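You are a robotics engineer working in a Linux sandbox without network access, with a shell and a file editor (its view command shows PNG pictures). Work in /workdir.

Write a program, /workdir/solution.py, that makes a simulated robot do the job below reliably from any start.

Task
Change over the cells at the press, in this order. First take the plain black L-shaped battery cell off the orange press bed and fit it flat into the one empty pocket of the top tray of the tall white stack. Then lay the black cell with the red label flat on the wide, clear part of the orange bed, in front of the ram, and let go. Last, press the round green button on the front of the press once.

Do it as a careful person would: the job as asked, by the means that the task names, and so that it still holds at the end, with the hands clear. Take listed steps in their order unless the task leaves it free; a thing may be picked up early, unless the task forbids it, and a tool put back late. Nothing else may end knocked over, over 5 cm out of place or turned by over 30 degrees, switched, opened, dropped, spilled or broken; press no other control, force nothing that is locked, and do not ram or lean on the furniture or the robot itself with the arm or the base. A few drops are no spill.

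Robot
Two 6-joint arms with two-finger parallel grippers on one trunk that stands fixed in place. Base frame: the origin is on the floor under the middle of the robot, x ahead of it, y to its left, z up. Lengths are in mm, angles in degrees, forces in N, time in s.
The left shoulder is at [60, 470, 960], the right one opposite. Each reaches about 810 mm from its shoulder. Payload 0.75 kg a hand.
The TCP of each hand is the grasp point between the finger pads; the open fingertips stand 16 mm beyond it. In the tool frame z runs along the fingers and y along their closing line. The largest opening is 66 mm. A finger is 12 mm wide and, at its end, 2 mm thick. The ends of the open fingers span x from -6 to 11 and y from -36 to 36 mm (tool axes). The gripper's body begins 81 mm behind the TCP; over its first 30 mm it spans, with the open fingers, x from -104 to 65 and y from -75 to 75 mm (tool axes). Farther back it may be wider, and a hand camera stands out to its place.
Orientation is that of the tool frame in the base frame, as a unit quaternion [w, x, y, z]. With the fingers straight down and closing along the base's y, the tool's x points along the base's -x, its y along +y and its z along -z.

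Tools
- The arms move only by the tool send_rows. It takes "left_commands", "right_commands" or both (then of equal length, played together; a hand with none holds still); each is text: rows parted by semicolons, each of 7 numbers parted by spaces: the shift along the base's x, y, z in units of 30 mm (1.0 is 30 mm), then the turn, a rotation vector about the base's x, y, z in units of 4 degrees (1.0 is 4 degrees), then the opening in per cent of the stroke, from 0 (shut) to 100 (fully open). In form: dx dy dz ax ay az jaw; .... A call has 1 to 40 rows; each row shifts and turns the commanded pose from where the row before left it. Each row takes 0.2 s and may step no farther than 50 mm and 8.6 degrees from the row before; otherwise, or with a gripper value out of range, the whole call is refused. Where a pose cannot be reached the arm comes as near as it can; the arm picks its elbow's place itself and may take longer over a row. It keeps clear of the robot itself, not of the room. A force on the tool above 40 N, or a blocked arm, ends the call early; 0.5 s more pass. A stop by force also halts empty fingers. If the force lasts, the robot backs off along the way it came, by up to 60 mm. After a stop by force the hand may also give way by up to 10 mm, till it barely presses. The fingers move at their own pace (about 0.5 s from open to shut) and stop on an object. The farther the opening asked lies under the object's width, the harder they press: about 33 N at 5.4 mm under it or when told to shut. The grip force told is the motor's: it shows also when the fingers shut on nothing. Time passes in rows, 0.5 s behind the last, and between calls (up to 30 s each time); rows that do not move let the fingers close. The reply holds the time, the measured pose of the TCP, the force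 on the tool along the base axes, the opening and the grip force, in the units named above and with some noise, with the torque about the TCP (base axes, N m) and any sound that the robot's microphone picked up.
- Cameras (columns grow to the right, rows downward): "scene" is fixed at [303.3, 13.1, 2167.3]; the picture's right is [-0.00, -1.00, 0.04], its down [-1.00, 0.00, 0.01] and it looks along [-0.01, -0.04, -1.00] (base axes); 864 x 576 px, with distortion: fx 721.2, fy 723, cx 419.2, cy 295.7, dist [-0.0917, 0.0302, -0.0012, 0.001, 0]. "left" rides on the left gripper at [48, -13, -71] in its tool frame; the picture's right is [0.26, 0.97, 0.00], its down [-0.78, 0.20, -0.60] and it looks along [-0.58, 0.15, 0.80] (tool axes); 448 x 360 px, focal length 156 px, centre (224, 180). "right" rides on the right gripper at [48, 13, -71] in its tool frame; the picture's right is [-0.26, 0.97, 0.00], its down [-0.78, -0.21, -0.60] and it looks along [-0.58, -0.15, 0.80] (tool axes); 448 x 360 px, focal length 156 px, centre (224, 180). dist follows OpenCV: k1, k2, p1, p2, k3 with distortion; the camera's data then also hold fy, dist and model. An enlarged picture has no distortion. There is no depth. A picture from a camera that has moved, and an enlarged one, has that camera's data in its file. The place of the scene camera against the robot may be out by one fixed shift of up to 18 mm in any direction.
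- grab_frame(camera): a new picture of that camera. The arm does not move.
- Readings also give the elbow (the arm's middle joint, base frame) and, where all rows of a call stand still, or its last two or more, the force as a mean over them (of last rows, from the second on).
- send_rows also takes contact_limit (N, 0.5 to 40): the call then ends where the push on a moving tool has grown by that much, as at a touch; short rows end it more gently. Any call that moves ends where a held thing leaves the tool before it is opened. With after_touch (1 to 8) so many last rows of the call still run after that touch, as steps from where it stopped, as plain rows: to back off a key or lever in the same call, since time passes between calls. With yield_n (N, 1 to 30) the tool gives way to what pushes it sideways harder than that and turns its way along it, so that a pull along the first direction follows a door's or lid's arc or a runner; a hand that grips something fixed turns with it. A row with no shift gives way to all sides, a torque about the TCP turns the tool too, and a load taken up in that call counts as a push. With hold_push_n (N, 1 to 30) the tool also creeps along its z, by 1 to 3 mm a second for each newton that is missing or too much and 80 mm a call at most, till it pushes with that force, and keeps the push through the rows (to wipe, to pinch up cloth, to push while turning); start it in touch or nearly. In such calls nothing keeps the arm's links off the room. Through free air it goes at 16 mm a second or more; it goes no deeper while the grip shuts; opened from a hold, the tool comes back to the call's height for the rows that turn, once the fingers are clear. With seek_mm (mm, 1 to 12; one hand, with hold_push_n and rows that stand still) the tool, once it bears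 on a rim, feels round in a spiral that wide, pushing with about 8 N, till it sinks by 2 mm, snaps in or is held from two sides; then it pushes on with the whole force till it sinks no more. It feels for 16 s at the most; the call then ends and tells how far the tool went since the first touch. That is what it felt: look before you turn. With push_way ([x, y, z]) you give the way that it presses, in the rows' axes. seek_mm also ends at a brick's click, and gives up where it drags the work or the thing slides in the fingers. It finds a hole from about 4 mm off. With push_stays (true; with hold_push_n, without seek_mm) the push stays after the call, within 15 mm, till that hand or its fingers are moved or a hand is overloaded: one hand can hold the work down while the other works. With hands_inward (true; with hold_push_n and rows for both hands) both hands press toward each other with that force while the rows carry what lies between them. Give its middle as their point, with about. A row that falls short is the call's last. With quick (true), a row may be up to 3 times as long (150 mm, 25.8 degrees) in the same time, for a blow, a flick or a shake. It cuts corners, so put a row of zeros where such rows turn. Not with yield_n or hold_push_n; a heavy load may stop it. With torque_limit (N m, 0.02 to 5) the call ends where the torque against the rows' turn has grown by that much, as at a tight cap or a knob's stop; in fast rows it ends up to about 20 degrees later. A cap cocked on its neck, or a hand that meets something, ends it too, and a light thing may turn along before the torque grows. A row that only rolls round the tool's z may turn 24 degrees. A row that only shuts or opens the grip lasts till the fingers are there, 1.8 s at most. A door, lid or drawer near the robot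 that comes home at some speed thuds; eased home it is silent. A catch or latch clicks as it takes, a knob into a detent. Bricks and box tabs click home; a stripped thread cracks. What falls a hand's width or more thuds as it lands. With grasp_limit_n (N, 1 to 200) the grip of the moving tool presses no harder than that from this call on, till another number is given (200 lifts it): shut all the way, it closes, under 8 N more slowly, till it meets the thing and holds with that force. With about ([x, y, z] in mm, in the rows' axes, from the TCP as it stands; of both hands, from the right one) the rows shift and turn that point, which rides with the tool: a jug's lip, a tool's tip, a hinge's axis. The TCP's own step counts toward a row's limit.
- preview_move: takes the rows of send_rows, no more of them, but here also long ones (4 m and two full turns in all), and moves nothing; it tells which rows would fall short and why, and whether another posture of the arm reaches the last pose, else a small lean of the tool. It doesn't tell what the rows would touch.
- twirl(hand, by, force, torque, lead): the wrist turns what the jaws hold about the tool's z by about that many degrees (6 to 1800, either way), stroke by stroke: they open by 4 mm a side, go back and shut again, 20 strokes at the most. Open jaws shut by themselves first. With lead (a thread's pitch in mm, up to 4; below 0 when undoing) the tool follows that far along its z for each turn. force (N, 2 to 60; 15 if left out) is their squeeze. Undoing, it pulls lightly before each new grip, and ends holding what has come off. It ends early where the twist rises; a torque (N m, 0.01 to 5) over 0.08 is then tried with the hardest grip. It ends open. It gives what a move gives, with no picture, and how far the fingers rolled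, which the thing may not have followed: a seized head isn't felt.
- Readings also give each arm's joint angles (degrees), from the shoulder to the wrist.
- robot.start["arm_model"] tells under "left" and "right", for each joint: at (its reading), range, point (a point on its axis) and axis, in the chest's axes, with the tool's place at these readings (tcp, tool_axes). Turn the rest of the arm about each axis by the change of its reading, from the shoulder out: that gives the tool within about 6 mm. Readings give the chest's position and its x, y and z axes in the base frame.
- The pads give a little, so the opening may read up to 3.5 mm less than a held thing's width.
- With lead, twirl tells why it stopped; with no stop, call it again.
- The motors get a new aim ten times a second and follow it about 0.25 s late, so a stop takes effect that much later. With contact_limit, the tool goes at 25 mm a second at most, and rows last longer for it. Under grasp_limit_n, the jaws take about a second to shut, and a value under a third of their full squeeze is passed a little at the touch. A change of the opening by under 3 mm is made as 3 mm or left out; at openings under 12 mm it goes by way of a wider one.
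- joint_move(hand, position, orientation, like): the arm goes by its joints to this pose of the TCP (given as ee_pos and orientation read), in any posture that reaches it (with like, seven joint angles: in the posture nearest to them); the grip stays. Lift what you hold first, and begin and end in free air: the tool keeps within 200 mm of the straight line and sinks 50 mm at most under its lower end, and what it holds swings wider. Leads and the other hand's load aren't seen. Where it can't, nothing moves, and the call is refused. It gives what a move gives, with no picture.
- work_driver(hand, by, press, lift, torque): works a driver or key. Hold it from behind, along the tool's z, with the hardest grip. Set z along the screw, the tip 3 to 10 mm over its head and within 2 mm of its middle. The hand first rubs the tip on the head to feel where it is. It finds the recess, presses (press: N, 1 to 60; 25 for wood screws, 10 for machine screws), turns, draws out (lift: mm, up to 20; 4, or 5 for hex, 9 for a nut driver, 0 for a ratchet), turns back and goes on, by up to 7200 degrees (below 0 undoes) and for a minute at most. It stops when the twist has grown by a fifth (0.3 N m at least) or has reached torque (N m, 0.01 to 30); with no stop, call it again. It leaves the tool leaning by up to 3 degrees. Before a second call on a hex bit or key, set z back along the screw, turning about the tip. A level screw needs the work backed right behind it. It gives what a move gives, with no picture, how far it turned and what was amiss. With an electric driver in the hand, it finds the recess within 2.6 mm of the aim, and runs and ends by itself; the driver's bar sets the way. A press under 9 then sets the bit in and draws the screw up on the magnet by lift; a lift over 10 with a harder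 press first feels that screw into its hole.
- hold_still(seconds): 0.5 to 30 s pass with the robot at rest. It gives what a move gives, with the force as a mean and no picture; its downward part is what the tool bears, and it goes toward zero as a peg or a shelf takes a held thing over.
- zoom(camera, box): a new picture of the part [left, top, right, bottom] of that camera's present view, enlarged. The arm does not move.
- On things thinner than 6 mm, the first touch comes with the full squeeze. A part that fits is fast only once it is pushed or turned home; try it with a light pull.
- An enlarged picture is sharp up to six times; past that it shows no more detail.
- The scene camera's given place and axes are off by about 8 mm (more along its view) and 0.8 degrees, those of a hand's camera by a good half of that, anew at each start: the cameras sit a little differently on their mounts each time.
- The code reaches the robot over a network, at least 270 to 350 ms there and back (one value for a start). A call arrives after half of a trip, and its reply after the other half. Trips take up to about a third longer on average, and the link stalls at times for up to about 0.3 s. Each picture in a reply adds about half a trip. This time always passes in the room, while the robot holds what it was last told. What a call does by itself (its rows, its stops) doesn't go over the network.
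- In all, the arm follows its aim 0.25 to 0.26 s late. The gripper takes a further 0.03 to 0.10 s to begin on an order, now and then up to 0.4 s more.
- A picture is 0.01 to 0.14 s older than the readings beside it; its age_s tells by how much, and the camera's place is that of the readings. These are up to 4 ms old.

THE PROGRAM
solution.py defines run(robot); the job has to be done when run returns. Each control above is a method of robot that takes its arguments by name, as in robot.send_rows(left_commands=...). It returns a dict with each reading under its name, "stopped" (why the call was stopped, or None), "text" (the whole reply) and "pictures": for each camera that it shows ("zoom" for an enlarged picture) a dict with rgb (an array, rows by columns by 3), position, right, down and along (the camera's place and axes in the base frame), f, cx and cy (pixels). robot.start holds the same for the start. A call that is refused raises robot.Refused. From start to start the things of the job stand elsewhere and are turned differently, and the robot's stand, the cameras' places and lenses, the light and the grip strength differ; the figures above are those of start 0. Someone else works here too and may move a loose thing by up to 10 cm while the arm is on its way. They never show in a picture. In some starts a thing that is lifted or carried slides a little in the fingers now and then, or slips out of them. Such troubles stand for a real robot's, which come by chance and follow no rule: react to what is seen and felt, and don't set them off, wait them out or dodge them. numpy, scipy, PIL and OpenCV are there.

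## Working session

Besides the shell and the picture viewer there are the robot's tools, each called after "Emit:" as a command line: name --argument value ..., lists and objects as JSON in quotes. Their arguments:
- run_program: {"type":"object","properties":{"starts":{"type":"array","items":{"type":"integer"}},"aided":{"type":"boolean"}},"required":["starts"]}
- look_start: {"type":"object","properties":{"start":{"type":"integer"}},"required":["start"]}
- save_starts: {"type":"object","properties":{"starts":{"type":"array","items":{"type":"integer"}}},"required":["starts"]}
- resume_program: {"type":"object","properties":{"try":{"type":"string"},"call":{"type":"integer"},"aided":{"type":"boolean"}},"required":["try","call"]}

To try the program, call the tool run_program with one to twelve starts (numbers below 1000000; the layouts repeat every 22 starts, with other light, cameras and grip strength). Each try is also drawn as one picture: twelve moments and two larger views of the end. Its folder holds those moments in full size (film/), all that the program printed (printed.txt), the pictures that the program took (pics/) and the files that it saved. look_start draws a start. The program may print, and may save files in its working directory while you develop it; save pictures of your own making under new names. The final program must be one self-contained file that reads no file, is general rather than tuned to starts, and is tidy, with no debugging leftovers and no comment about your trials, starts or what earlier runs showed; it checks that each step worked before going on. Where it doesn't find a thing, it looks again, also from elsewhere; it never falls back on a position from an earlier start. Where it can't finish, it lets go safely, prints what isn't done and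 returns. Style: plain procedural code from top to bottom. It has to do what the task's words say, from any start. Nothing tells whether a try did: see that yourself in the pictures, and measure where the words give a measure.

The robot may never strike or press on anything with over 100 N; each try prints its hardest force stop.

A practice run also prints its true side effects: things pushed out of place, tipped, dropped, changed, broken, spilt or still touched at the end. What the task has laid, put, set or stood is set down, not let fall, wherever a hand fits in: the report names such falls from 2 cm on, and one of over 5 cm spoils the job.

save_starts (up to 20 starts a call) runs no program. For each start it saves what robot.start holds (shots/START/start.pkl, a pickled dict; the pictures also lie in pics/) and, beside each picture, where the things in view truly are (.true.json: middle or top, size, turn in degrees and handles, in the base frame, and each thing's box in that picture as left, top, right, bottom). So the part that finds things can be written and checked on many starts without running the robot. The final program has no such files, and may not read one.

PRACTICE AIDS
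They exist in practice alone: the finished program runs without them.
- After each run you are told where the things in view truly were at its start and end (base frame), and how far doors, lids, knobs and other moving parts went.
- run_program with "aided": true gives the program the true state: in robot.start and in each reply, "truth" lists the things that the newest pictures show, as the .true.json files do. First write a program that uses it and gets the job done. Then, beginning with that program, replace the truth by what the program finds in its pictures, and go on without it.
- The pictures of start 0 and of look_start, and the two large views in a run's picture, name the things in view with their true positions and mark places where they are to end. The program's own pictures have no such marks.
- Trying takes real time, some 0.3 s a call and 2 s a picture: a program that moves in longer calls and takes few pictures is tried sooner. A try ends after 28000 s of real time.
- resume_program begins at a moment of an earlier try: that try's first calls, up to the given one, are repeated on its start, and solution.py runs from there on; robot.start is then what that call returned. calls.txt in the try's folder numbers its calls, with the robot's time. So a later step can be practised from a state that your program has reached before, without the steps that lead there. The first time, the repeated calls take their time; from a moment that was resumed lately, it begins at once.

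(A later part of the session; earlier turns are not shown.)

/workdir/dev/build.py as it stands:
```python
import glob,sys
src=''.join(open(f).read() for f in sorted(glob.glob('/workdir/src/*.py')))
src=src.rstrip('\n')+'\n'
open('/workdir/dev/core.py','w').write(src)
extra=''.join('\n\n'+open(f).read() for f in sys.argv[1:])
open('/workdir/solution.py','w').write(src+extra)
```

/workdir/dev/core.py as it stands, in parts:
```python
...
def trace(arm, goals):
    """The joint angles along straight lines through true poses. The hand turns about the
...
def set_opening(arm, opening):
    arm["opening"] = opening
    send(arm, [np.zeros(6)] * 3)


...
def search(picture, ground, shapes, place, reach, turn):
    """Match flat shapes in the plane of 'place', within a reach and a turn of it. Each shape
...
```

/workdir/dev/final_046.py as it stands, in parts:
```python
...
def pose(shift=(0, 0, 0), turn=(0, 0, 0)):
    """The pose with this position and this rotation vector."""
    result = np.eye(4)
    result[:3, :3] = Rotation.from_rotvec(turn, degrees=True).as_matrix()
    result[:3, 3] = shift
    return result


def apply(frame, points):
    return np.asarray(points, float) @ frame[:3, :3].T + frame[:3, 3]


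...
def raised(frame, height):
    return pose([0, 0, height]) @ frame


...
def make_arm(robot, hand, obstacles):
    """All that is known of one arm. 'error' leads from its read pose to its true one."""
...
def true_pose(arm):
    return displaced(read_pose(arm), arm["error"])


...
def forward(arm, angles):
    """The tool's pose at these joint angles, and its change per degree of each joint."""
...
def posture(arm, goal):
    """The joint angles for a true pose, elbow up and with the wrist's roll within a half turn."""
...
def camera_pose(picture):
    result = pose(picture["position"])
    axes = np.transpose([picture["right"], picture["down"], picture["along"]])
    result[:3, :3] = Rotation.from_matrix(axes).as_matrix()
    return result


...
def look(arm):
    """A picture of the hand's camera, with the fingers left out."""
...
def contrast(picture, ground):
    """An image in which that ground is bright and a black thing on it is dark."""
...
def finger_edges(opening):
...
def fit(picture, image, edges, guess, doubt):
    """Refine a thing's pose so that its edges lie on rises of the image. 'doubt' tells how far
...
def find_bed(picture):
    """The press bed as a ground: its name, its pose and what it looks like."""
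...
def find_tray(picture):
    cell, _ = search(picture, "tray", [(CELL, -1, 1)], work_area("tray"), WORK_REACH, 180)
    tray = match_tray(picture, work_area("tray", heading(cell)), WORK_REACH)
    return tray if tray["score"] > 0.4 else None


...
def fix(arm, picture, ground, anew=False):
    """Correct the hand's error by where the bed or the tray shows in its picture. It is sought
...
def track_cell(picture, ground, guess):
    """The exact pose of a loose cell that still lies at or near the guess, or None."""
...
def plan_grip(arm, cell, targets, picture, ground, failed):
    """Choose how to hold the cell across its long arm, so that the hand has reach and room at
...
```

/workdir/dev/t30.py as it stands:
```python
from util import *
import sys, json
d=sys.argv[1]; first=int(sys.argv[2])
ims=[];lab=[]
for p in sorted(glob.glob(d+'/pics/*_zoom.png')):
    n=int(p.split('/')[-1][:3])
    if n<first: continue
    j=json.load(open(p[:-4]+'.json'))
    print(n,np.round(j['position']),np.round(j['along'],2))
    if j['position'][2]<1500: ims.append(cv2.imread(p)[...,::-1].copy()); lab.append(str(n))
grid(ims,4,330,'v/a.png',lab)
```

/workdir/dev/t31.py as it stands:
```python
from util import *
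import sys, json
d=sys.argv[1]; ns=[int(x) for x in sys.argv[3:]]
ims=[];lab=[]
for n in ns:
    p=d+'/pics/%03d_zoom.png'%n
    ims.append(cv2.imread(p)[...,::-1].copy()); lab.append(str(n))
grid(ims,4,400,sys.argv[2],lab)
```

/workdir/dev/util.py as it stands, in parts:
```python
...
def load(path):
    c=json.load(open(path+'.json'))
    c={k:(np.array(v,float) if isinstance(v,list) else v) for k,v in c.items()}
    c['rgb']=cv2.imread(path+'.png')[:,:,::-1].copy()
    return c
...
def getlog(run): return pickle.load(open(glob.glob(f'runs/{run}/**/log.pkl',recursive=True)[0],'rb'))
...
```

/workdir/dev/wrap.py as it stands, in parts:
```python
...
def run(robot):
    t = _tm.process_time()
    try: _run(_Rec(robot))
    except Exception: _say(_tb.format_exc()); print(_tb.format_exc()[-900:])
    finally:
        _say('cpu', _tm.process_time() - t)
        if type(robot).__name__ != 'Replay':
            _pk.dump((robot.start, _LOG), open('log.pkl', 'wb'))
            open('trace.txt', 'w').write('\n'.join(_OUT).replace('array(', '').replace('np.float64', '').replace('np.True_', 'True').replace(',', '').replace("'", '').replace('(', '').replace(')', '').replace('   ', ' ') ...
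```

```bash
cd /workdir; grep -h -A1 STOP runs/0[2-4]*/trace.txt | grep move | cut -c1-190; python3 - <<'E'
import glob,re,numpy as np
R=[]
for f in glob.glob('runs/0[2-4]*/trace.txt'):
    if int(f[5:8])<22: continue
    for l in open(f):
        m=re.search(r'move@\d+ ([lr]) \[.* e(\d+) F \[(.*)\]',l)
        if m: R.append((int(m[2]),np.linalg.norm([float(x) for x in m[3].split()])))
R=np.array(R)
for a in list(range(28,60,3))+[70,90]:
    s=R[(R[:,0]>=a)&(R[:,0]<a+3),1]
    if len(s): print(a,len(s),np.round(np.percentile(s,[50,90,100])))
E
cut -c1-60 runs/046_start80/calls.txt | awk '{printf "%s:%s:%s ", $1,$2,substr($4,1,1)}'; echo; python3 dev/t30.py runs/046_start80 15 | awk '{printf "%s; ", $0}'
```

```text
 98 move@208 r [ 377.6 -350.8 795. 88.3 -2. -8.9] miss [ 1.9 0.4 0.9 -0.2 -0.3 0.2] w 0.0 e123 F [3. 0. 0.]
114 move@237 r [408.4 -13.6 912.8 90.4 -0.1 -15.2] miss [ -3.3 -66.1 -7.1 -0.9 -0.1 0.1] w 0.0 e73 F [5. 6. 2.]
 24 move@66 l [418.3 256.1 898.4 -88.8 -0.6 8.2] miss [-1.5 -0.5 14. -0.2 -0.5 0.1] w 0.0 e102 F [-0. -1. -2.]
 23 move@60 l [437.2 36.9 912.4 11.2 -21.6 -4.4] miss [ 2.1 -1.9 -3.4 0. -0.2 -0. ] w 0.0 e62 F [ 2. -4. 1.]
 77 move@185 r [424.2 45.4 913.7 90. -0.3 -27.6] miss [ 0.9 -1.8 -12.1 -0.9 0.4 0. ] w 0.0 e49 F [10. 11. 2.]
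 59 move@149 r [ 387.5 -335.3 794.5 87.2 -2.8 -8. ] miss [ 4.6 0.6 0.1 -0.1 -0.6 -0. ] w 0.0 e124 F [-4. 1. -1.]
 24 move@64 l [374.8 -11.8 912.4 -95.8 0.6 9. ] miss [ 2.2 -1. -2.5 0.2 0.2 0.2] w 0.0 e37 F [-4. 5. 0.]
331 move@692 lT [384. 221. 857.3 -87.7 0.8 9.8] miss [-0.3 1.4 12.8 -0.4 -0.7 -0. ] w 57.4 e95 F [-2. 2. 5.]
368 move@769 l [ 389.2 27.8 908. -108.2 2.2 8. ] miss [ 55.4 116.9 71.8 3.9 1.1 4.8] w 35.5 e59 F [ 16. -11. 7.]
370 move@771 l [ 389.2 27.8 885. -108.2 2.2 8. ] miss [ 68.5 105.9 31.8 4. -0.8 11.2] w 3.1 e63 F [ 17. -13. -1.]
 56 move@143 r [404.5 42.9 913.5 89.9 -0.2 -21.7] miss [ 1.2 -20.7 -8.9 -2.2 -2.2 -2.8] w 0.0 e55 F [2. 1. 1.]
 73 move@186 r [400.5 -28. 917.9 86.9 -1.9 -12.3] miss [-0.7 0. -6.3 -0.5 0.5 0.1] w 0.0 e60 F [-13. -14. -6.]
 63 move@159 r [ 377.7 -292.6 799.5 91.3 -0. -29.4] miss [ 2.1 0.3 0.8 -0.5 -0.2 0. ] w 0.0 e124 F [3. 1. 1.]
 79 move@185 r [417.1 40.3 913.9 90. -0.1 -27.5] miss [ -39. -329.5 -28.  2.6 -0.7 0.4] w 0.0 e120 F [ 0. -1. 0.]
 84 move@185 r [ 374.5 -332.8 795. 88.1 -2.2 -9.6] miss [ 1.2 -1. 0.2 0.1 -0.1 0.4] w 0.0 e123 F [2. 1. 0.]
 59 move@149 r [417.2 63.8 913.2 89.9 -0.2 -21.8] miss [ -38.4 -336.5 -0.5 -0.3 0.1 0.7] w 0.0 e117 F [1. 1. 1.]
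 78 move@196 r [417.5 62. 913.3 89.9 -0.4 -21.3] miss [ 0.2 -8. -17.3 -1.6 0.3 -0.2] w 0.0 e43 F [16. 20. 4.]
 15 move@50 l [429.7 54.8 912.5 173. 1.5 -0.8] miss [-14.9 32.7 101.2 2.1 4.3 9.8] w 66.1 e33 F [-20. 24. -13.]
31 3 [34. 34. 34.]
34 15 [29. 35. 35.]
37 36 [28. 33. 36.]
40 49 [20. 32. 36.]
43 58 [18. 34. 39.]
46 51 [10. 32. 36.]
49 51 [15. 33. 34.]
52 39 [10. 29. 32.]
55 45 [ 9. 29. 33.]
58 54 [ 8. 21. 28.]
70 20 [ 7.  8. 10.]
90 34 [ 8. 17. 20.]
1:5.3:s 2:11.3:s 3:11.6:z 4:12.2:z 5:17.7:s 6:18.0:z 7:23.2:s 8:23.6:z 9:30.2:s 10:30.6:z 11:40.1:s 12:40.4:z 13:46.6:s 14:46.9:z 15:49.4:s 16:49.9:z 17:52.1:s 18:52.5:z 19:54.8:s 20:55.2:z 21:57.5:s 22:59.3:s 23:61.0:s 24:63.3:s 25:65.0:s 26:65.3:z 27:74.6:s 28:74.9:z 29:77.4:s 30:77.7:z 31:80.2:s 32:80.5:z 33:83.0:s 34:83.5:z 35:86.0:s 36:86.3:z 37:89.3:s 38:89.8:z 39:91.1:s 40:92.5:s 41:92.9:z 42:94.5:s 43:94.9:z 44:96.6:s 45:96.9:z 46:98.6:s 47:98.9:z 48:100.4:s 49:100.8:z 50:102.2:s 51:102.6:z 52:105.6:s 53:106.0:z 54:108.4:s 55:108.8:z 56:111.6:s 57:113.1:s 58:113.4:z 59:120.7:s 60:121.1:z 61:123.5:s 62:123.8:z 63:126.2:s 64:126.5:z 65:128.8:s 66:129.2:z 67:131.4:s 68:133.1:s 69:135.4:s 70:140.5:s 71:140.9:z 72:143.5:s 73:143.8:z 74:146.1:s 75:146.5:z 76:148.8:s 77:149.1:z 78:151.4:s 79:151.8:z 80:154.1:s 81:154.4:z 82:156.8:s 83:157.1:z 84:159.1:s 85:161.4:s 86:163.1:s 87:163.5:z 88:172.0:s 89:181.3:s 90:181.6:z 91:185.4:s 92:185.8:z 93:194.9:s 94:196.3:s 95:196.7:z 96:204.7:s 97:205.0:z 98:210.8:s 99:211.1:z 100:213.6:s 101:214.0:z 102:216.3:s 103:216.6:z 104:218.9:s 105:219.2:z 106:221.5:s 107:223.2:s 108:225.4:s 109:231.6:s 110:232.0:z 111:234.2:s 112:234.6:z 113:236.9:s 114:237.3:z 115:239.0:s 116:241.3:s 117:243.0:s 118:243.4:z 119:251.8:s 120:254.0:s 121:254.4:z 122:256.6:s 123:257.1:z 124:259.4:s 125:259.8:z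 126:262.0:s 127:262.4:z 128:264.4:s 129:264.8:z 130:271.4:s 131:278.4:s 132:280.5:s 133:280.9:z 134:282.9:s 135:285.2:s 136:294.1:s 137:295.2:s 
15 [ -84.  -97. 1753.] [ 0.43  0.11 -0.9 ]; 18 [ 351.   94. 1042.] [ 0.64 -0.45 -0.63]; 21 [ 407.   85. 1007.] [-0.03 -0.49 -0.87]; 23 [409.  77. 972.] [-0.   -0.48 -0.88]; 26 [409.  75. 969.] [ 0.01 -0.49 -0.87]; 28 [409.  75. 970.] [ 0.01 -0.49 -0.87]; 36 [ 404.   79. 1004.] [ 0.   -0.48 -0.88]; 39 [406. -20. 995.] [ 0.08  0.73 -0.68]; 41 [ 410.  -31. 1009.] [ 0.14  0.68 -0.72]; 44 [411. -30. 986.] [ 0.12  0.71 -0.7 ]; 46 [410. -31. 985.] [ 0.12  0.71 -0.7 ]; 49 [410. -31. 984.] [ 0.12  0.71 -0.7 ]; 51 [410. -31. 984.] [ 0.12  0.71 -0.7 ]; 55 [406. -26. 976.] [ 0.1   0.74 -0.67]; 57 [406. -26. 964.] [ 0.09  0.75 -0.65]; 60 [401. -31. 988.] [ 0.22  0.69 -0.69]; 62 [ 393.  -32. 1023.] [ 0.37  0.55 -0.74]; 64 [ 393.  -26. 1049.] [ 0.47  0.43 -0.77]; 67 [ 392.  -20. 1043.] [ 0.51  0.36 -0.78]; 69 [ 390.   43. 1033.] [ 0.52 -0.22 -0.83]; 72 [ 398.   72. 1034.] [ 0.42 -0.36 -0.84]; 75 [ 384.   90. 1084.] [ 0.46 -0.4  -0.79]; 78 [402. -19. 991.] [ 0.11  0.74 -0.66]; 80 [399. -16. 955.] [ 0.11  0.72 -0.68]; 82 [400. -17. 955.] [ 0.13  0.71 -0.7 ]; 85 [400. -17. 955.] [ 0.13  0.7  -0.7 ]; 91 [425. 200. 979.] [-0.13  0.7  -0.71]; 93 [428. 194. 953.] [-0.11  0.69 -0.71]; 95 [427. 190. 956.] [-0.11  0.69 -0.72]; 98 [424. 193. 950.] [-0.1   0.7  -0.71]; 100 [427. 188. 958.] [-0.11  0.69 -0.72]; 102 [425. 191. 952.] [-0.1   0.69 -0.71]; 105 [427. 190. 944.] [-0.1   0.7  -0.71]; 109 [428. 189. 982.] [-0.1   0.7  -0.71]; 114 [ 366.  -40. 1064.] [ 0.58  0.51 -0.63]; 116 [346. -34. 975.] [ 0.57  0.54 -0.62]; 120 [ -84.  -97. 1753.] [ 0.43  0.11 -0.9 ]; 122 [ 292. -324.  942.] [ 0.75  0.23 -0.63]; 125 [ 364. -364.  857.] [ 0.18  0.86 -0.47]; 127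 [ 363. -364.  834.] [ 0.2   0.84 -0.51]; 129 [ 362. -365.  824.] [ 0.21  0.83 -0.51]; 131 [ 364. -365.  825.] [ 0.21  0.83 -0.51]; 137 [398. -22. 965.] [ 0.16  0.84 -0.51]; 139 [396. -23. 948.] [ 0.17  0.84 -0.51]; 142 [396. -22. 942.] [ 0.18  0.85 -0.5 ]; 146 [395. -21. 983.] [ 0.18  0.86 -0.49]; 150 [227. -39. 836.] [ 0.97 -0.19  0.12]; 152 [241. -46. 825.] [ 0.98 -0.19  0.11]; 154 [239. -41. 826.] [ 0.97 -0.19  0.13]; 156 [240. -45. 824.] [ 0.97 -0.19  0.12]; 158 [241. -45. 825.] [ 0.98 -0.19  0.12]; 163 [238. -42. 826.] [ 0.97 -0.19  0.12]; 
```

View /workdir/runs/046_start80/film.png

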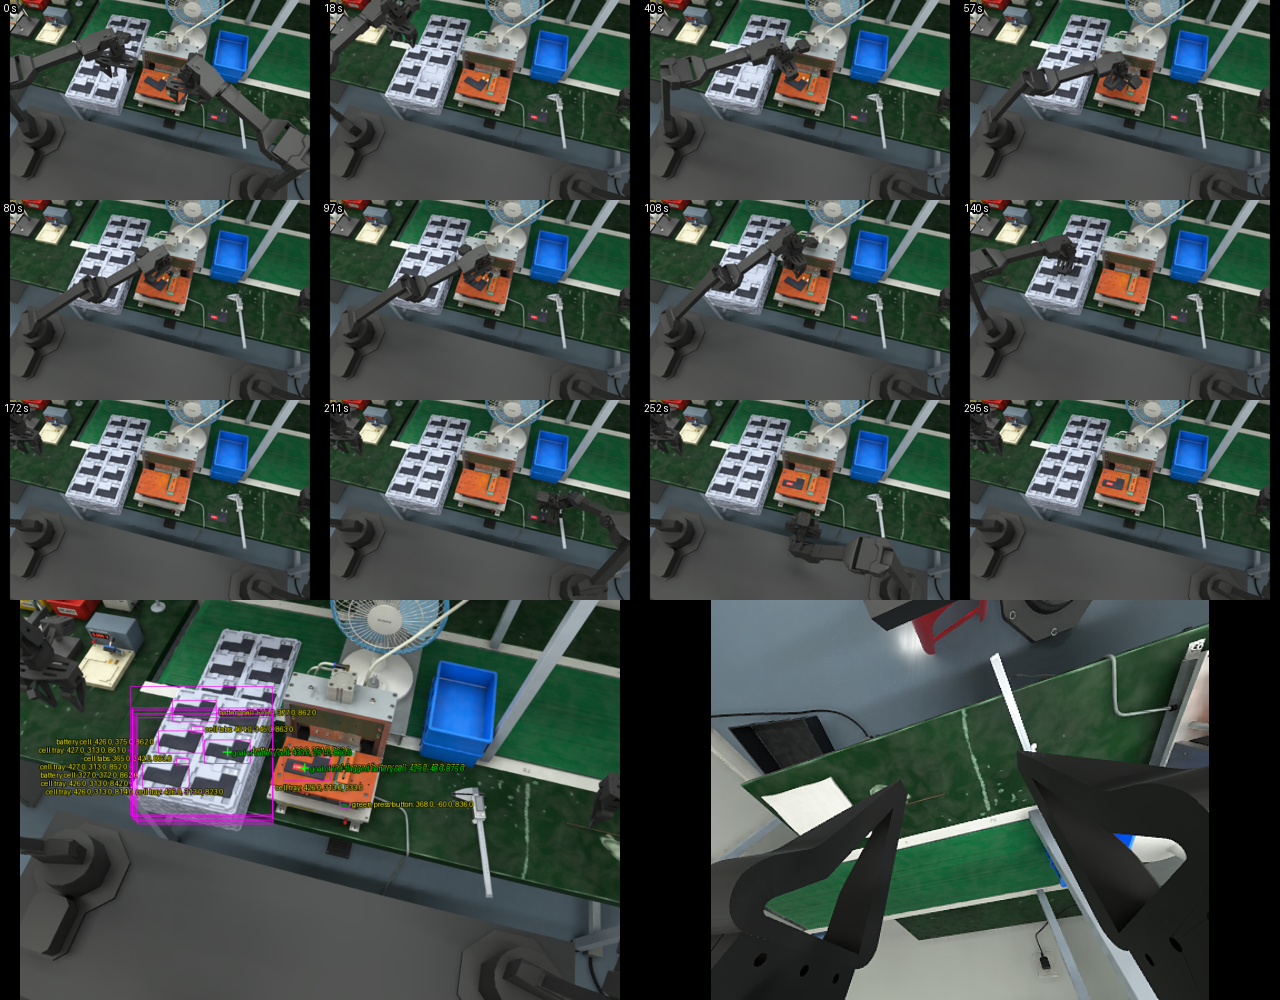

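```bash
cd /workdir; python3 dev/t31.py runs/046_start80 v/b.png 21 23 26 28 36 39 41 44 46 51 55 57 60 62 64 67 69 72 75 78 80 82 85 91; sed -n 15,45p runs/047_start80/trace.txt | cut -c1-180
```

```text
 10 measure_cell None 0.31/25
 10 match_cell tray None 0.0
 10 measure_cell [ 399.5 -290.1 762.9 -90.9 -0.3 1.2] 1.00/100
 10 measure_cell [ 507.2 -379.8 756.5 12.  2.8 -4.2] 0.73/73
 10 match_cell bench [ 507.2 -379.8 756.5 12.  2.8 -4.2] 0.64
 11 move@40 l [424.5 62.3 984.5 -48.2 -9.9 11.1] miss [ -2.4 -0.8 -12. 0.8 0.4 0.3] w 66.0 e65 F [ 16. -18. 4.]
 12 fix bed True [12.4 6.9 -0.4 -0.6 2.9 1.2] 0.95/217
 12 measure_cell [ 442.4 40.4 873.3 -110.  1.9 0.3] 0.98/98
 12 match_cell bed [ 442.4 40.4 873.3 -110.  1.9 0.3] 0.84
 12 plan_grip 3.8 66.0 [445.1 262. 860. -89. 0. 0. ] 0 -8 -9
 13 move@47 l [ 417.1 53.9 911.1 -110. -0.9 -7.2] miss [-0. 3.6 2.6 -0.7 1.9 0. ] w 66.0 e41 F [-3. 2. 3.]
 14 fix bed True [11.2 7.7 -0.8 -0.6 2.1 0.8] 0.93/197
 14 measure_cell None 0.10/10
 14 measure_cell [ 422.5 63.9 873. -111.3 -0.  0.7] 0.93/93
 15 move@50 l [ 402.5 71.7 885.1 -111.3 -2.9 -6.7] miss [-0.3 1. -2.4 0.3 0.5 0. ] w 66.0 e59 F [ 17. -22. -0.]
 16 fix bed True [10.9 8.4 -1.1 -0.5 2.2 1.3] 0.99/200
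 16 measure_cell [ 422.7 63.9 873.3 -111.6 0.3 0.6] 0.99/93
 17 move@52 lT [ 402.7 71.9 873.5 -111.6 -2.6 -6.8] miss [-0.7 1.4 2.1 0.3 -0.4 -0. ] w 66.0 e60 F [ 8. -10. 11.]
 18 fix bed True [10.9 8.7 -1.1 -0.6 2. 1.4] 0.96/193
 18 measure_cell [ 422.6 63.9 873.4 -111.5 0.1 0.6] 0.99/92
 19 move@55 lT [ 402.6 71.8 871.5 -111.5 -2.8 -6.9] miss [ 0.9 -0.3 4.9 -0.5 -0.6 -0.1] w 66.0 e60 F [-12. 16. 2.]
 20 fix bed True [11.1 8.7 -1.3 -0.4 2.1 1.4] 0.94/188
 20 measure_cell [ 422.6 64. 873.4 -111.5 0.2 0.5] 0.99/93
 21 move@58 l [ 403.9 71.4 876.2 -111.6 -3.4 -6.5] miss [ 0.3 -0.3 0. 0.1 -0.1 -0.1] w 66.0 e60 F [ 10. -15. 8.]
 22 set_opening@59 0 34.9 32.8
 23 move@62 l [ 403.5 70.9 911. -111.5 -3.4 -6.5] miss [ 1.6 -0.5 -2.3 0.3 -0.1 0.2] w 34.9 e55 F [ 2. -0. -8.]
 23 pick True
 24 move@66 l [434.3 261.7 897.8 -89.2 -0.7 -8. ] miss [-1.6 0.9 9.7 -0.5 -0.7 -0.1] w 34.9 e93 F [-0. 0. 6.]
 25 fix tray True [15.6 15. 0. -1.4 2.1 1.5] 0.86/174
 26 move@69 l [432.5 261.5 874.6 -89.4 -0.5 -7.9] miss [-0.9 -0.4 -0.7 0.3 0.1 0.1] w 34.9 e94 F [1. 0. 6.]
 27 fix tray True [16.4 15.6 0.4 -1.5 2.2 1.8] 0.89/141
```

View /workdir/v/b.png

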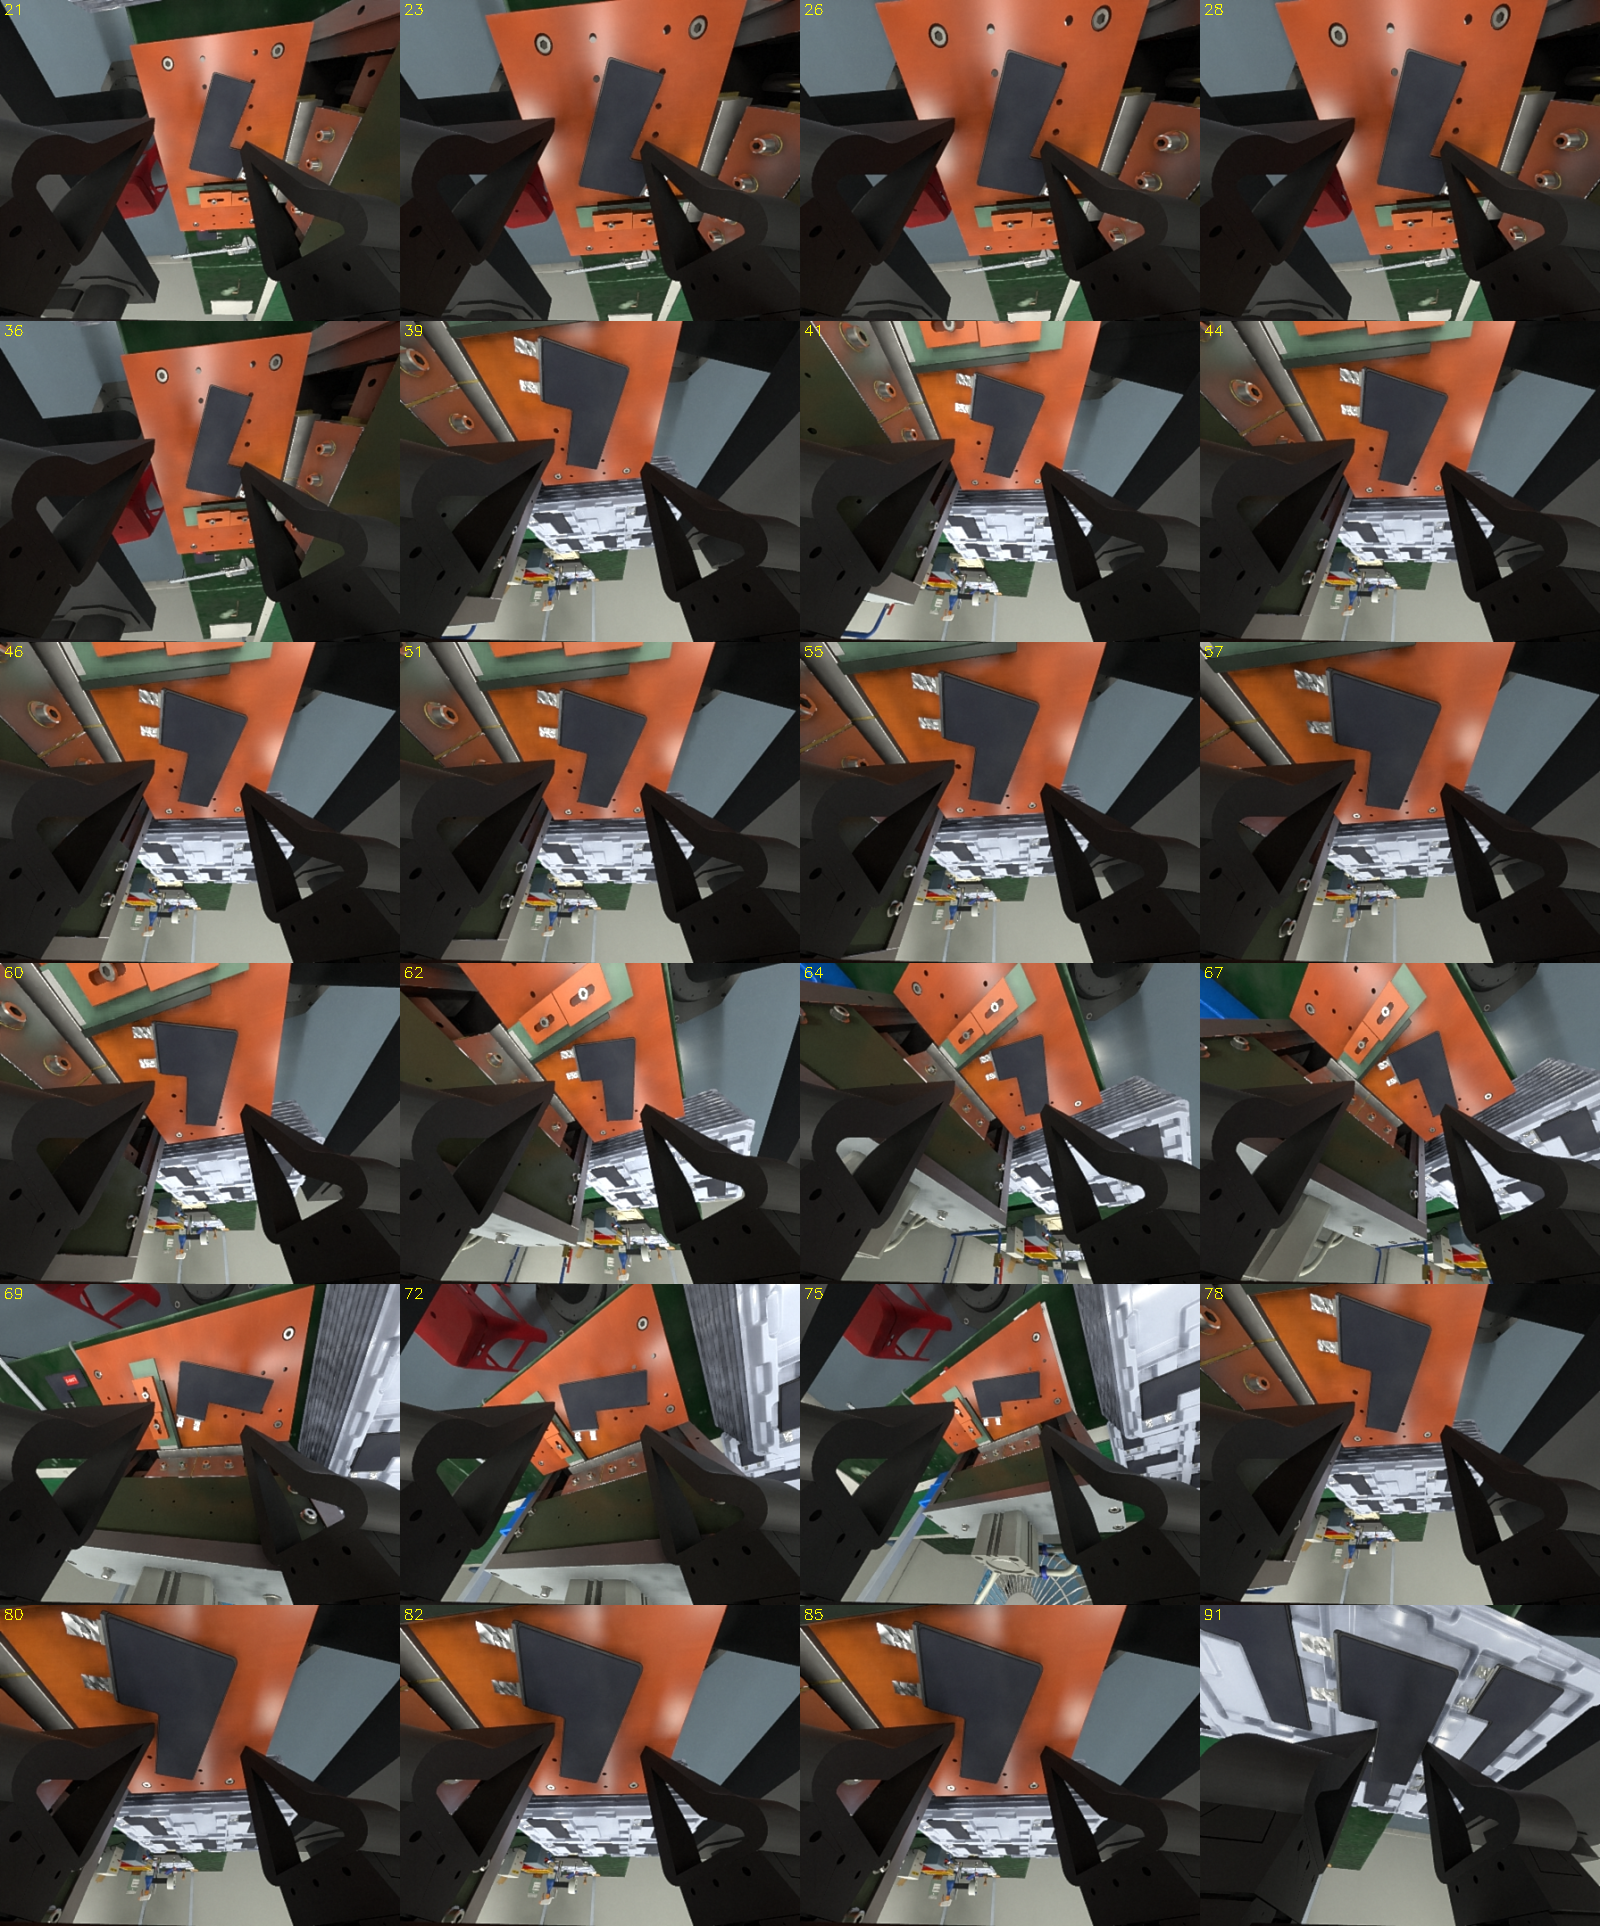

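```bash
cd /workdir; cat > solution.py <<'E'
def run(robot):
    print(robot.start.get("stopped"))
    print("\n".join(l[:230] for l in robot.start["text"].split("\n") if not l.startswith(("right", "chest"))))
E
```

```text
(no output)
```

Emit:
resume_program --try "046_start80" --call 44 --aided true

```text
start 80: the program ran to its end; ended at 97 s after 0 calls; force stops 0; side effects: none; picture: runs/048_start80/film.png
truly, at the start (base frame, mm): battery cell middle [432.0, 38.0, 877.0], turned -110.0 degrees; top tray middle right pocket top [429.0, 251.0, 860.0], turned -89.0 degrees; red-flagged battery cell middle [390.0, -290.0, 762.0], turned -90.0 degrees; orange press bed top [425.0, 48.0, 875.0], turned -90.0 degrees; green press button middle [368.0, -60.0, 836.0], slid to -0.0 (shut 0.0, open 3.0); cell tabs middle [368.0, 219.0, 863.0], turned to 12.7 degrees (shut 0.0, open 20.0); battery cell middle [330.0, 249.0, 862.0], turned -89.0 degrees; cell tabs middle [364.0, 343.0, 863.0], turned to 17.4 degrees (shut 0.0, open 20.0); cell tabs middle [456.0, -3.0, 878.0], turned to 18.0 degrees (shut 0.0, open 20.0); cell tray middle [426.0, 313.0, 861.0], turned -89.0 degrees; counter reset button middle [371.0, -8.0, 836.0], slid to -0.0 (shut 0.0, open 2.0); cell tray middle [426.0, 313.0, 852.0], turned -89.0 degrees; battery cell middle [327.0, 373.0, 862.0], turned -88.0 degrees; cell tray middle [426.0, 313.0, 842.0], turned -89.0 degrees; press ram middle [529.0, 0.0, 931.0], slid to 0.0 (shut 0.0, open 10.0); battery cell middle [527.0, 253.0, 862.0], turned -89.0 degrees
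truly, at the end (base frame, mm): battery cell middle [432.0, 38.0, 877.0], turned -110.0 degrees; top tray middle right pocket top [429.0, 251.0, 860.0], turned -89.0 degrees; red-flagged battery cell middle [390.0, -290.0, 762.0], turned -90.0 degrees; green press button middle [368.0, -60.0, 836.0], slid to -0.0 (shut 0.0, open 3.0); cell tabs middle [456.0, -3.0, 878.0], turned to 18.0 degrees (shut 0.0, open 20.0); counter reset button middle [371.0, -8.0, 836.0], slid to -0.0 (shut 0.0, open 2.0); press ram middle [529.0, 0.0, 931.0], slid to 0.0 (shut 0.0, open 10.0); press power switch middle [348.0, -70.0, 789.0], turned to 22.0 degrees (shut -22.0, open 22.0); cell tabs middle [368.0, 219.0, 863.0], turned to 12.7 degrees (shut 0.0, open 20.0); battery cell middle [330.0, 249.0, 862.0], turned -89.0 degrees; battery cell middle [527.0, 253.0, 862.0], turned -89.0 degrees; cell tabs middle [565.0, 224.0, 863.0], turned to 16.5 degrees (shut 0.0, open 20.0); cell tray middle [426.0, 313.0, 861.0], turned -89.0 degrees; cell tray middle [426.0, 313.0, 852.0], turned -89.0 degrees; cell tray middle [426.0, 313.0, 842.0], turned -89.0 degrees; cell tray middle [426.0, 313.0, 833.0], turned -89.0 degrees
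truly, parts that move: green press button slides from 0 (shut) to 3 (open) mm: -0 at the start, -0 to -0 on the way, -0 at the end; cell tabs turns from 0 (shut) to 20 (open) degrees: 12.7 at the start, 12.7 to 12.7 on the way, 12.7 at the end; cell tabs turns from 0 (shut) to 20 (open) degrees: 17.4 at the start, 17.4 to 17.4 on the way, 17.4 at the end; cell tabs turns from 0 (shut) to 20 (open) degrees: 18 at the start, 18 to 18 on the way, 18 at the end; counter reset button slides from 0 (shut) to 2 (open) mm: -0 at the start, -0 to -0 on the way, -0 at the end; press ram slides from 0 (shut) to 10 (open) mm: 0 at the start, 0 to 0 on the way, 0 at the end; press power switch turns from -22 (shut) to 22 (open) degrees: 22 at the start, 22 to 22 on the way, 22 at the end; cell tabs turns from 0 (shut) to 20 (open) degrees: 17.4 at the start, 17.4 to 17.4 on the way, 17.4 at the end
None
clock: 96.6
left_ee_pos: [419.7, 26.0, 926.6]
left_orientation: [0.078, -0.501, 0.861, 0.038]
left_contact_force: [-10.0, 14.7, -12.8]
left_moment: [0.28, 0.13, 0.1]
left_grip_width: 66.0
left_gripper_force: 0.1
left_joint angles: [54.2, 66.4, 0.0, 4.6, -10.0, 112.2, 111.1]
left_elbow: [235.0, 228.0, 1026.0]
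left hand out of reach, approached as far as the arm can: row 3 (row 3: joint 3 at its end (1 is at the shoulder); short by 2.0 mm and 3.0 degrees)
left joints allow a turn about the tool's z of: [280.0, -60.0]
stops so far: 1
```

```bash
cd /workdir; python3 dev/build.py; cat > dev/t43.py <<'E'
from util import *
import sys, types
sys.path.insert(0,'/workdir/dev')
import final_046 as S
from numpy.linalg import inv, norm
np.set_printoptions(precision=1,suppress=True,linewidth=200)
start,log=getlog('047_start80')
rob=types.SimpleNamespace(start=start)
arm=S.make_arm(rob,'left',[])
print(arm['range'], arm['pivots'])
for e in (0,5,10,15,20,25,30,36,44,50,60):
    a=np.array([0,40,e,0,0,0.]); 
    # wrist centre distance
    f,_=S.forward(arm,a); w=S.apply(f@inv(arm['home']),arm['pivots'][4]); print(e,round(norm(w-arm['pivots'][1]),1),end='; ')
print()
nom=arm['mount'].copy()
D='runs/046_start80/pics/%03d_zoom'
def P(n):
    p=load(D%n); p['eye']=S.camera_pose(p); p['clear']=np.ones(p['rgb'].shape[:2],np.float32); return p
bed=S.find_bed(P(5)); arm['obstacles']+=[(bed['pose'],*b) for b in S.PRESS_BOXES]
tray=S.find_tray(P(6)); arm['obstacles'].append((tray['pose'],*S.STACK_BOX))
p=P(12); p['eye']=nom
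f,sh,c=S.fit(p,S.contrast(p,'tray'),S.finger_edges(66),np.eye(4),[5,5,5,.5,.5,.5]); print(f[:3,3],sh)
arm['mount']=inv(f)@nom; arm['calibrated']=True
arm['error']=np.array([12.4,6.9,-0.4,-0.6,2.9,1.2])
cell=S.pose([442.4,40.4,873.3],[0,0,-110]); failed=[]
for n in (18,21,23,26,28,36,39,41,44,46,49,51,55,57,60,75,78,80,82,85):
    p=P(n); rp=p['eye']@inv(nom)
    from scipy.spatial.transform import Rotation as R
    arm['reply']=dict(start); arm['reply']['left_ee_pos']=rp[:3,3]; arm['reply']['left_orientation']=np.roll(R.from_matrix(rp[:3,:3]).as_quat(),1)
    S.take=lambda *a:p
    p=S.look(arm); ok=S.fix(arm,p,bed); c=S.track_cell(p,bed,cell)
    if c is not None: cell=c
    tp=S.true_pose(arm)
    print(n,ok,arm['error'],c is not None,cell[:3,3],'tip in cell',S.apply(inv(cell)@tp,S.TIP),'tipz %.1f'%S.apply(tp,S.TIP)[2],'z axis',np.degrees((inv(cell)@tp)[:2,2]),'post',S.posture(arm,tp))
    if n in (18,36,55,75):
        pocket=tray['pose']@S.pose(tray['pocket'])
        cost,grip,op,tg,ch=S.plan_grip(arm,cell,[pocket],p,bed,failed); failed.append(ch)
        print('   plan',round(cost,1),ch,[S.posture(arm,S.raised(cell,h)@grip)[2].round() for h in (0,10,35)])
E
python3 dev/t43.py | sed 's/np.float64//g'
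```

```text
[[-175.  175.]
 [-104.   70.]
 [   2.  178.]
 [-175.  175.]
 [-105.  126.]
 [-175.  175.]] [[  60.   469.9  912. ]
 [  60.   469.9  960. ]
 [ 132.4  381.3 1243.7]
 [ 258.9  226.5 1244.6]
 [ 322.2  149.1 1245.1]
 [ 321.3  149.9 1140.4]]
0 602.9; 5 604.9; 10 605.8; 15 605.5; 20 604.0; 25 601.4; 30 597.7; 36 591.7; 44 581.2; 50 571.5; 60 551.8; 
[-0.8  0.4  5.3] 0.875
18 True [11.8  5.5 -0.4 -0.3  2.5  1.2] True [442.4  40.4 873. ] tip in cell [ -9.8 -34.6  95.6] tipz 969.1 z axis [ 5.2 12.5] post [51.5 27.  67.  -3.2 71.9  3.3]
   plan 2.5 (180, 8, -9) [(45.0), (43.0), (39.0)]
21 True [10.3  5.3 -1.  -0.5  1.8  0.7] True [442.   40.2 872.6] tip in cell [ -5.8 -30.3  41.5] tipz 914.1 z axis [-7.1 -2. ] post [ 53.1  47.3  41.   -6.2  96.2 -58.5]
23 True [10.8  6.  -0.7 -0.5  2.1  0.9] True [442.   40.4 873.5] tip in cell [ -2.  -22.7   5.8] tipz 879.3 z axis [-8.3 -0.8] post [ 53.9  49.9  42.9  -8.1  91.2 -56.9]
26 True [10.5  6.3 -0.9 -0.5  2.   1. ] True [441.9  40.8 873.6] tip in cell [  0.6 -21.    3. ] tipz 876.6 z axis [-7.9  0. ] post [ 54.   49.8  43.5  -8.2  89.8 -56.5]
28 True [10.6  6.3 -1.  -0.5  1.9  1. ] True [441.9  40.9 873.6] tip in cell [  1.1 -20.9   3.7] tipz 877.3 z axis [-7.8  0. ] post [ 54.1  49.7  43.5  -8.2  89.8 -56.7]
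36 True [10.3  5.2 -1.3 -0.4  1.9  0.7] True [442.1  40.3 872.7] tip in cell [ -0.3 -27.2  38.1] tipz 910.9 z axis [-8.5 -0.1] post [ 54.2  47.8  40.8  -8.2  94.9 -57.3]
   plan 1.9 (0, -8, -9) [(44.0), (43.0), (38.0)]
39 True [11.3  7.4 -0.2 -0.2  2.5  0.4] True [442.1  40.4 872.5] tip in cell [ -1.1 -20.8  46. ] tipz 918.7 z axis [-8.4 -3.8] post [ 53.3  60.6  21.   -8.3 112.3 120.4]
41 True [11.4  7.1 -0.7 -0.2  2.1  0.2] True [441.8  41.  871.7] tip in cell [10.8 -3.9 56.7] tipz 928.1 z axis [-5.5  2.4] post [ 53.9  57.6  21.   -9.2 104.7 121.8]
44 True [11.8  7.1 -0.7 -0.3  2.4  0.3] True [442.   40.8 872.4] tip in cell [ 8.7 -6.3 34.5] tipz 906.7 z axis [-7.6  0.2] post [ 54.   59.9  21.   -9.6 105.4 121.8]
46 True [11.9  7.1 -0.5 -0.2  2.4  0.3] True [442.   40.8 872.4] tip in cell [ 8.8 -6.6 33.8] tipz 906.0 z axis [-7.8  0. ] post [ 54.   60.   21.   -9.6 105.4 121.9]
49 True [12.4  7.3 -0.5 -0.3  2.7  0.3] True [442.1  40.9 872.5] tip in cell [ 8.9 -6.8 33.2] tipz 905.5 z axis [-7.8 -0.2] post [ 54.1  59.9  21.   -9.6 105.3 121.9]
51 True [12.3  7.2 -0.4 -0.2  2.6  0.3] True [442.1  40.9 872.5] tip in cell [ 9.1 -7.2 32.6] tipz 904.9 z axis [-7.8 -0. ] post [ 54.1  59.8  21.   -9.6 105.2 121.9]
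55 True [11.9  7.6 -0.2 -0.3  2.5  0.4] True [442.1  41.2 872.6] tip in cell [  3.6 -16.1  27.1] tipz 899.8 z axis [-9.5 -2.7] post [ 54.1  60.9  21.   -9.7 108.3 121.3]
   plan 2.7 (0, 0, -9) [(52.0), (50.0), (46.0)]
57 True [11.7  7.  -0.2 -0.2  2.3  0.4] True [441.9  40.4 873.1] tip in cell [  2.4 -17.9  16.2] tipz 889.3 z axis [-10.6  -3.8] post [ 54.1  62.6  21.   -9.8 109.3 121. ]
60 True [11.5  7.4 -0.9 -0.3  2.1  0.3] True [441.8  40.7 872.3] tip in cell [10.6 -7.  36.8] tipz 908.9 z axis [-7.4  0.4] post [ 54.2  60.6  21.   -9.7 106.4 112.1]
75 True [11.3  5.1  0.7 -0.6  1.8  0.2] True [442.7  40.5 870.9] tip in cell [-13.7 -21.6 128. ] tipz 998.9 z axis [ 9.1 -2.1] post [ 46.   42.9  33.2   8.2 101.2   3.2]
   plan 7.7 (180, 8, -9) [(45.0), (44.0), (39.0)]
78 True [11.2  7.1 -0.3 -0.2  2.6  0.8] True [442.1  40.6 872.4] tip in cell [ -2.6 -22.7  42.1] tipz 914.8 z axis [-9.6 -1.9] post [ 54.1  54.8  27.  -10.1 104.9 121.8]
80 True [10.6  6.9 -0.6 -0.3  2.5  1.2] True [442.1  40.  873.1] tip in cell [ -2.  -25.3   4.3] tipz 877.7 z axis [-8.6 -1.5] post [ 54.   50.9  41.5  -9.1  93.3 123.3]
82 True [10.5  7.2 -0.6 -0.3  2.4  1.3] True [442.   40.3 873.2] tip in cell [ -0.6 -21.5   3. ] tipz 876.4 z axis [-8.   0.6] post [ 54.   49.6  44.1  -9.4  90.  123.3]
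85 True [10.4  7.  -0.5 -0.3  2.5  1.3] True [442.1  40.1 873.2] tip in cell [ -0.4 -21.2   2.9] tipz 876.4 z axis [-7.6  0.4] post [ 53.9  49.6  44.1  -9.1  89.9 123.1]
```

```bash
cd /workdir; cat > dev/t44.py <<'E'
from util import *
import sys,re
rows=[]
for f in sorted(glob.glob('runs/0[2-4]*/log.pkl')):
    n=int(f[5:8])
    if n<int(sys.argv[1]) or n in (29,30,31,34,35,36,38,39,41,42,43,44,45): continue
    st,log=pickle.load(open(f,'rb'))
    e={h:min(o[h+'_joint angles'][3] for _,k,o in log if h+'_joint angles' in o) for h in ('left','right')}
    oor=[(i+1,l[:150]) for i,(_,k,o) in enumerate(log) for l in o.get('text','').split('\n') if 'out of reach' in l]
    tr=open(f.replace('log.pkl','trace.txt')).read()
    miss=len(re.findall(r'set_opening@\d+ 0 (\d\.\d|1\d\.\d) .*\n *\d+ set_opening@\d+ 40',tr))
    plans=re.findall(r'plan_grip (\S+) \S+ \[.*\] (.*)',tr)
    print(f[5:-8],e,'missed',miss,plans[:1],oor[:2])
E
python3 dev/t44.py 22
```

```text
022_start17 {'left': 56.1, 'right': 39.5} missed 0 [('1.3', '180 22 0')] []
022_start18 {'left': 55.0, 'right': 42.7} missed 0 [('0.0', '0 8 0')] []
022_start19 {'left': 45.8, 'right': 35.2} missed 0 [('0.8', '0 -8 0')] []
022_start20 {'left': 34.5, 'right': 36.1} missed 0 [('0.8', '180 -8 0')] [(70, "right hand out of reach, approached as far as the arm can: row 32 (row 32: the arm would meet the robot's body; short by 6.0 mm and 0.0 degrees)"), (83, "right hand out of reach, approached as far as the arm can: row 4 (row 4: the arm would meet the robot's body; short by 3.0 mm and 0.0 degrees)")]
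022_start21 {'left': 44.3, 'right': 41.2} missed 0 [('0.8', '0 -8 0')] [(71, "right hand out of reach, approached as far as the arm can: row 32 (row 32: the arm would meet the robot's body; short by 4.0 mm and 0.0 degrees)")]
022_start22 {'left': 63.7, 'right': 39.8} missed 0 [('1.3', '0 22 0')] []
022_start23 {'left': 38.1, 'right': 39.8} missed 0 [('1.3', '0 22 0')] [(142, "right hand out of reach, approached as far as the arm can: row 34 (row 34: the arm would meet the robot's body; short by 4.0 mm and 0.0 degrees)")]
022_start29 {'left': 47.1, 'right': 36.6} missed 0 [('0.0', '0 8 0')] []
025_start11 {'left': 45.1, 'right': 38.2} missed 0 [('0.0', '180 8 0')] [(73, "right hand out of reach, approached as far as the arm can: row 33 (row 33: the arm would meet the robot's body; short by 6.0 mm and 0.0 degrees)")]
026_start11 {'left': 45.1, 'right': 38.2} missed 0 [('0.0', '180 8 0')] [(73, "right hand out of reach, approached as far as the arm can: row 33 (row 33: the arm would meet the robot's body; short by 6.0 mm and 0.0 degrees)")]
027_start21 {'left': 44.3, 'right': 41.2} missed 0 [('0.8', '0 -8 0')] [(71, "right hand out of reach, approached as far as the arm can: row 32 (row 32: the arm would meet the robot's body; short by 4.0 mm and 0.0 degrees)")]
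028_start30 {'left': 68.4, 'right': 36.2} missed 0 [('2.4', '180 28 0')] []
028_start31 {'left': 44.5, 'right': 45.8} missed 0 [('3.4', '180 28 -9')] []
028_start32 {'left': 50.2, 'right': 42.4} missed 0 [('0.1', '180 0 0')] []
028_start33 {'left': 58.2, 'right': 36.5} missed 0 [('0.0', '0 8 0')] [(84, "right hand out of reach, approached as far as the arm can: row 32 (row 32: the arm would meet the robot's body; short by 4.0 mm and 0.0 degrees)"), (98, "right hand out of reach, approached as far as the arm can: row 5 (row 5: the arm would meet the robot's body; short by 4.0 mm and 0.0 degrees)")]
028_start34 {'left': 43.6, 'right': 40.5} missed 0 [('1.5', '0 22 0')] [(108, "right hand out of reach, approached as far as the arm can: row 31 (row 31: the arm would meet the robot's body; short by 6.0 mm and 0.0 degrees)"), (126, "right hand out of reach, approached as far as the arm can: row 5 (row 5: the arm would meet the robot's body; short by 4.0 mm and 0.0 degrees)")]
028_start35 {'left': 32.1, 'right': 37.2} missed 0 [('0.1', '180 0 0')] []
028_start36 {'left': 26.1, 'right': 44.8} missed 0 [('3.3', '180 8 -9')] []
028_start44 {'left': 61.7, 'right': 49.4} missed 0 [('1.3', '0 22 0')] []
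028_start45 {'left': 46.2, 'right': 40.7} missed 0 [('1.4', '0 22 0')] []
028_start51 {'left': 37.2, 'right': 50.6} missed 0 [('0.0', '0 8 0')] []
033_start39 {'left': 56.7, 'right': 39.0} missed 0 [('1.3', '180 22 0')] []
033_start43 {'left': 40.8, 'right': 42.1} missed 0 [('0.8', '0 -8 0')] [(70, "right hand out of reach, approached as far as the arm can: row 32 (row 32: the arm would meet the robot's body; short by 7.0 mm and 0.0 degrees)")]
040_start62 {'left': 55.0, 'right': 45.7} missed 0 [('0.0', '0 8 0')] []
040_start63 {'left': 40.8, 'right': 37.4} missed 0 [('0.1', '0 0 0')] []
040_start64 {'left': 45.1, 'right': 46.0} missed 0 [('0.8', '180 -8 0')] [(108, "right hand out of reach, approached as far as the arm can: row 31 (row 31: the arm would meet the robot's body; short by 4.0 mm and 0.0 degrees)")]
040_start65 {'left': 45.5, 'right': 37.4} missed 0 [('0.8', '0 -8 0')] [(72, "right hand out of reach, approached as far as the arm can: row 32 (row 32: the arm would meet the robot's body; short by 6.0 mm and 0.0 degrees)")]
040_start66 {'left': 62.9, 'right': 43.1} missed 0 [('1.3', '0 22 0')] [(68, "right hand out of reach, approached as far as the arm can: row 34 (row 34: the arm would meet the robot's body; short by 3.0 mm and 0.0 degrees)")]
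040_start67 {'left': 46.8, 'right': 50.1} missed 0 [('1.3', '0 22 0')] []
040_start68 {'left': 49.4, 'right': 35.7} missed 0 [('0.4', '0 15 0')] [(109, "right hand out of reach, approached as far as the arm can: row 32 (row 32: the arm would meet the robot's body; short by 4.0 mm and 0.0 degrees)")]
040_start69 {'left': 45.3, 'right': 44.8} missed 0 [('0.8', '180 -8 0')] []
040_start70 {'left': 73.5, 'right': 38.1} missed 0 [('0.4', '0 15 0')] []
040_start71 {'left': 72.4, 'right': 41.9} missed 0 [('4.7', '0 28 -9')] []
040_start72 {'left': 51.7, 'right': 36.9} missed 0 [('0.0', '0 8 0')] []
040_start73 {'left': 45.1, 'right': 50.8} missed 0 [('0.0', '0 8 0')] []
047_start80 {'left': 41.2, 'right': 36.8} missed 0 [('3.8', '0 -8 -9')] []
047_start82 {'left': 33.1, 'right': 40.0} missed 0 [('0.6', '180 0 0')] []
```

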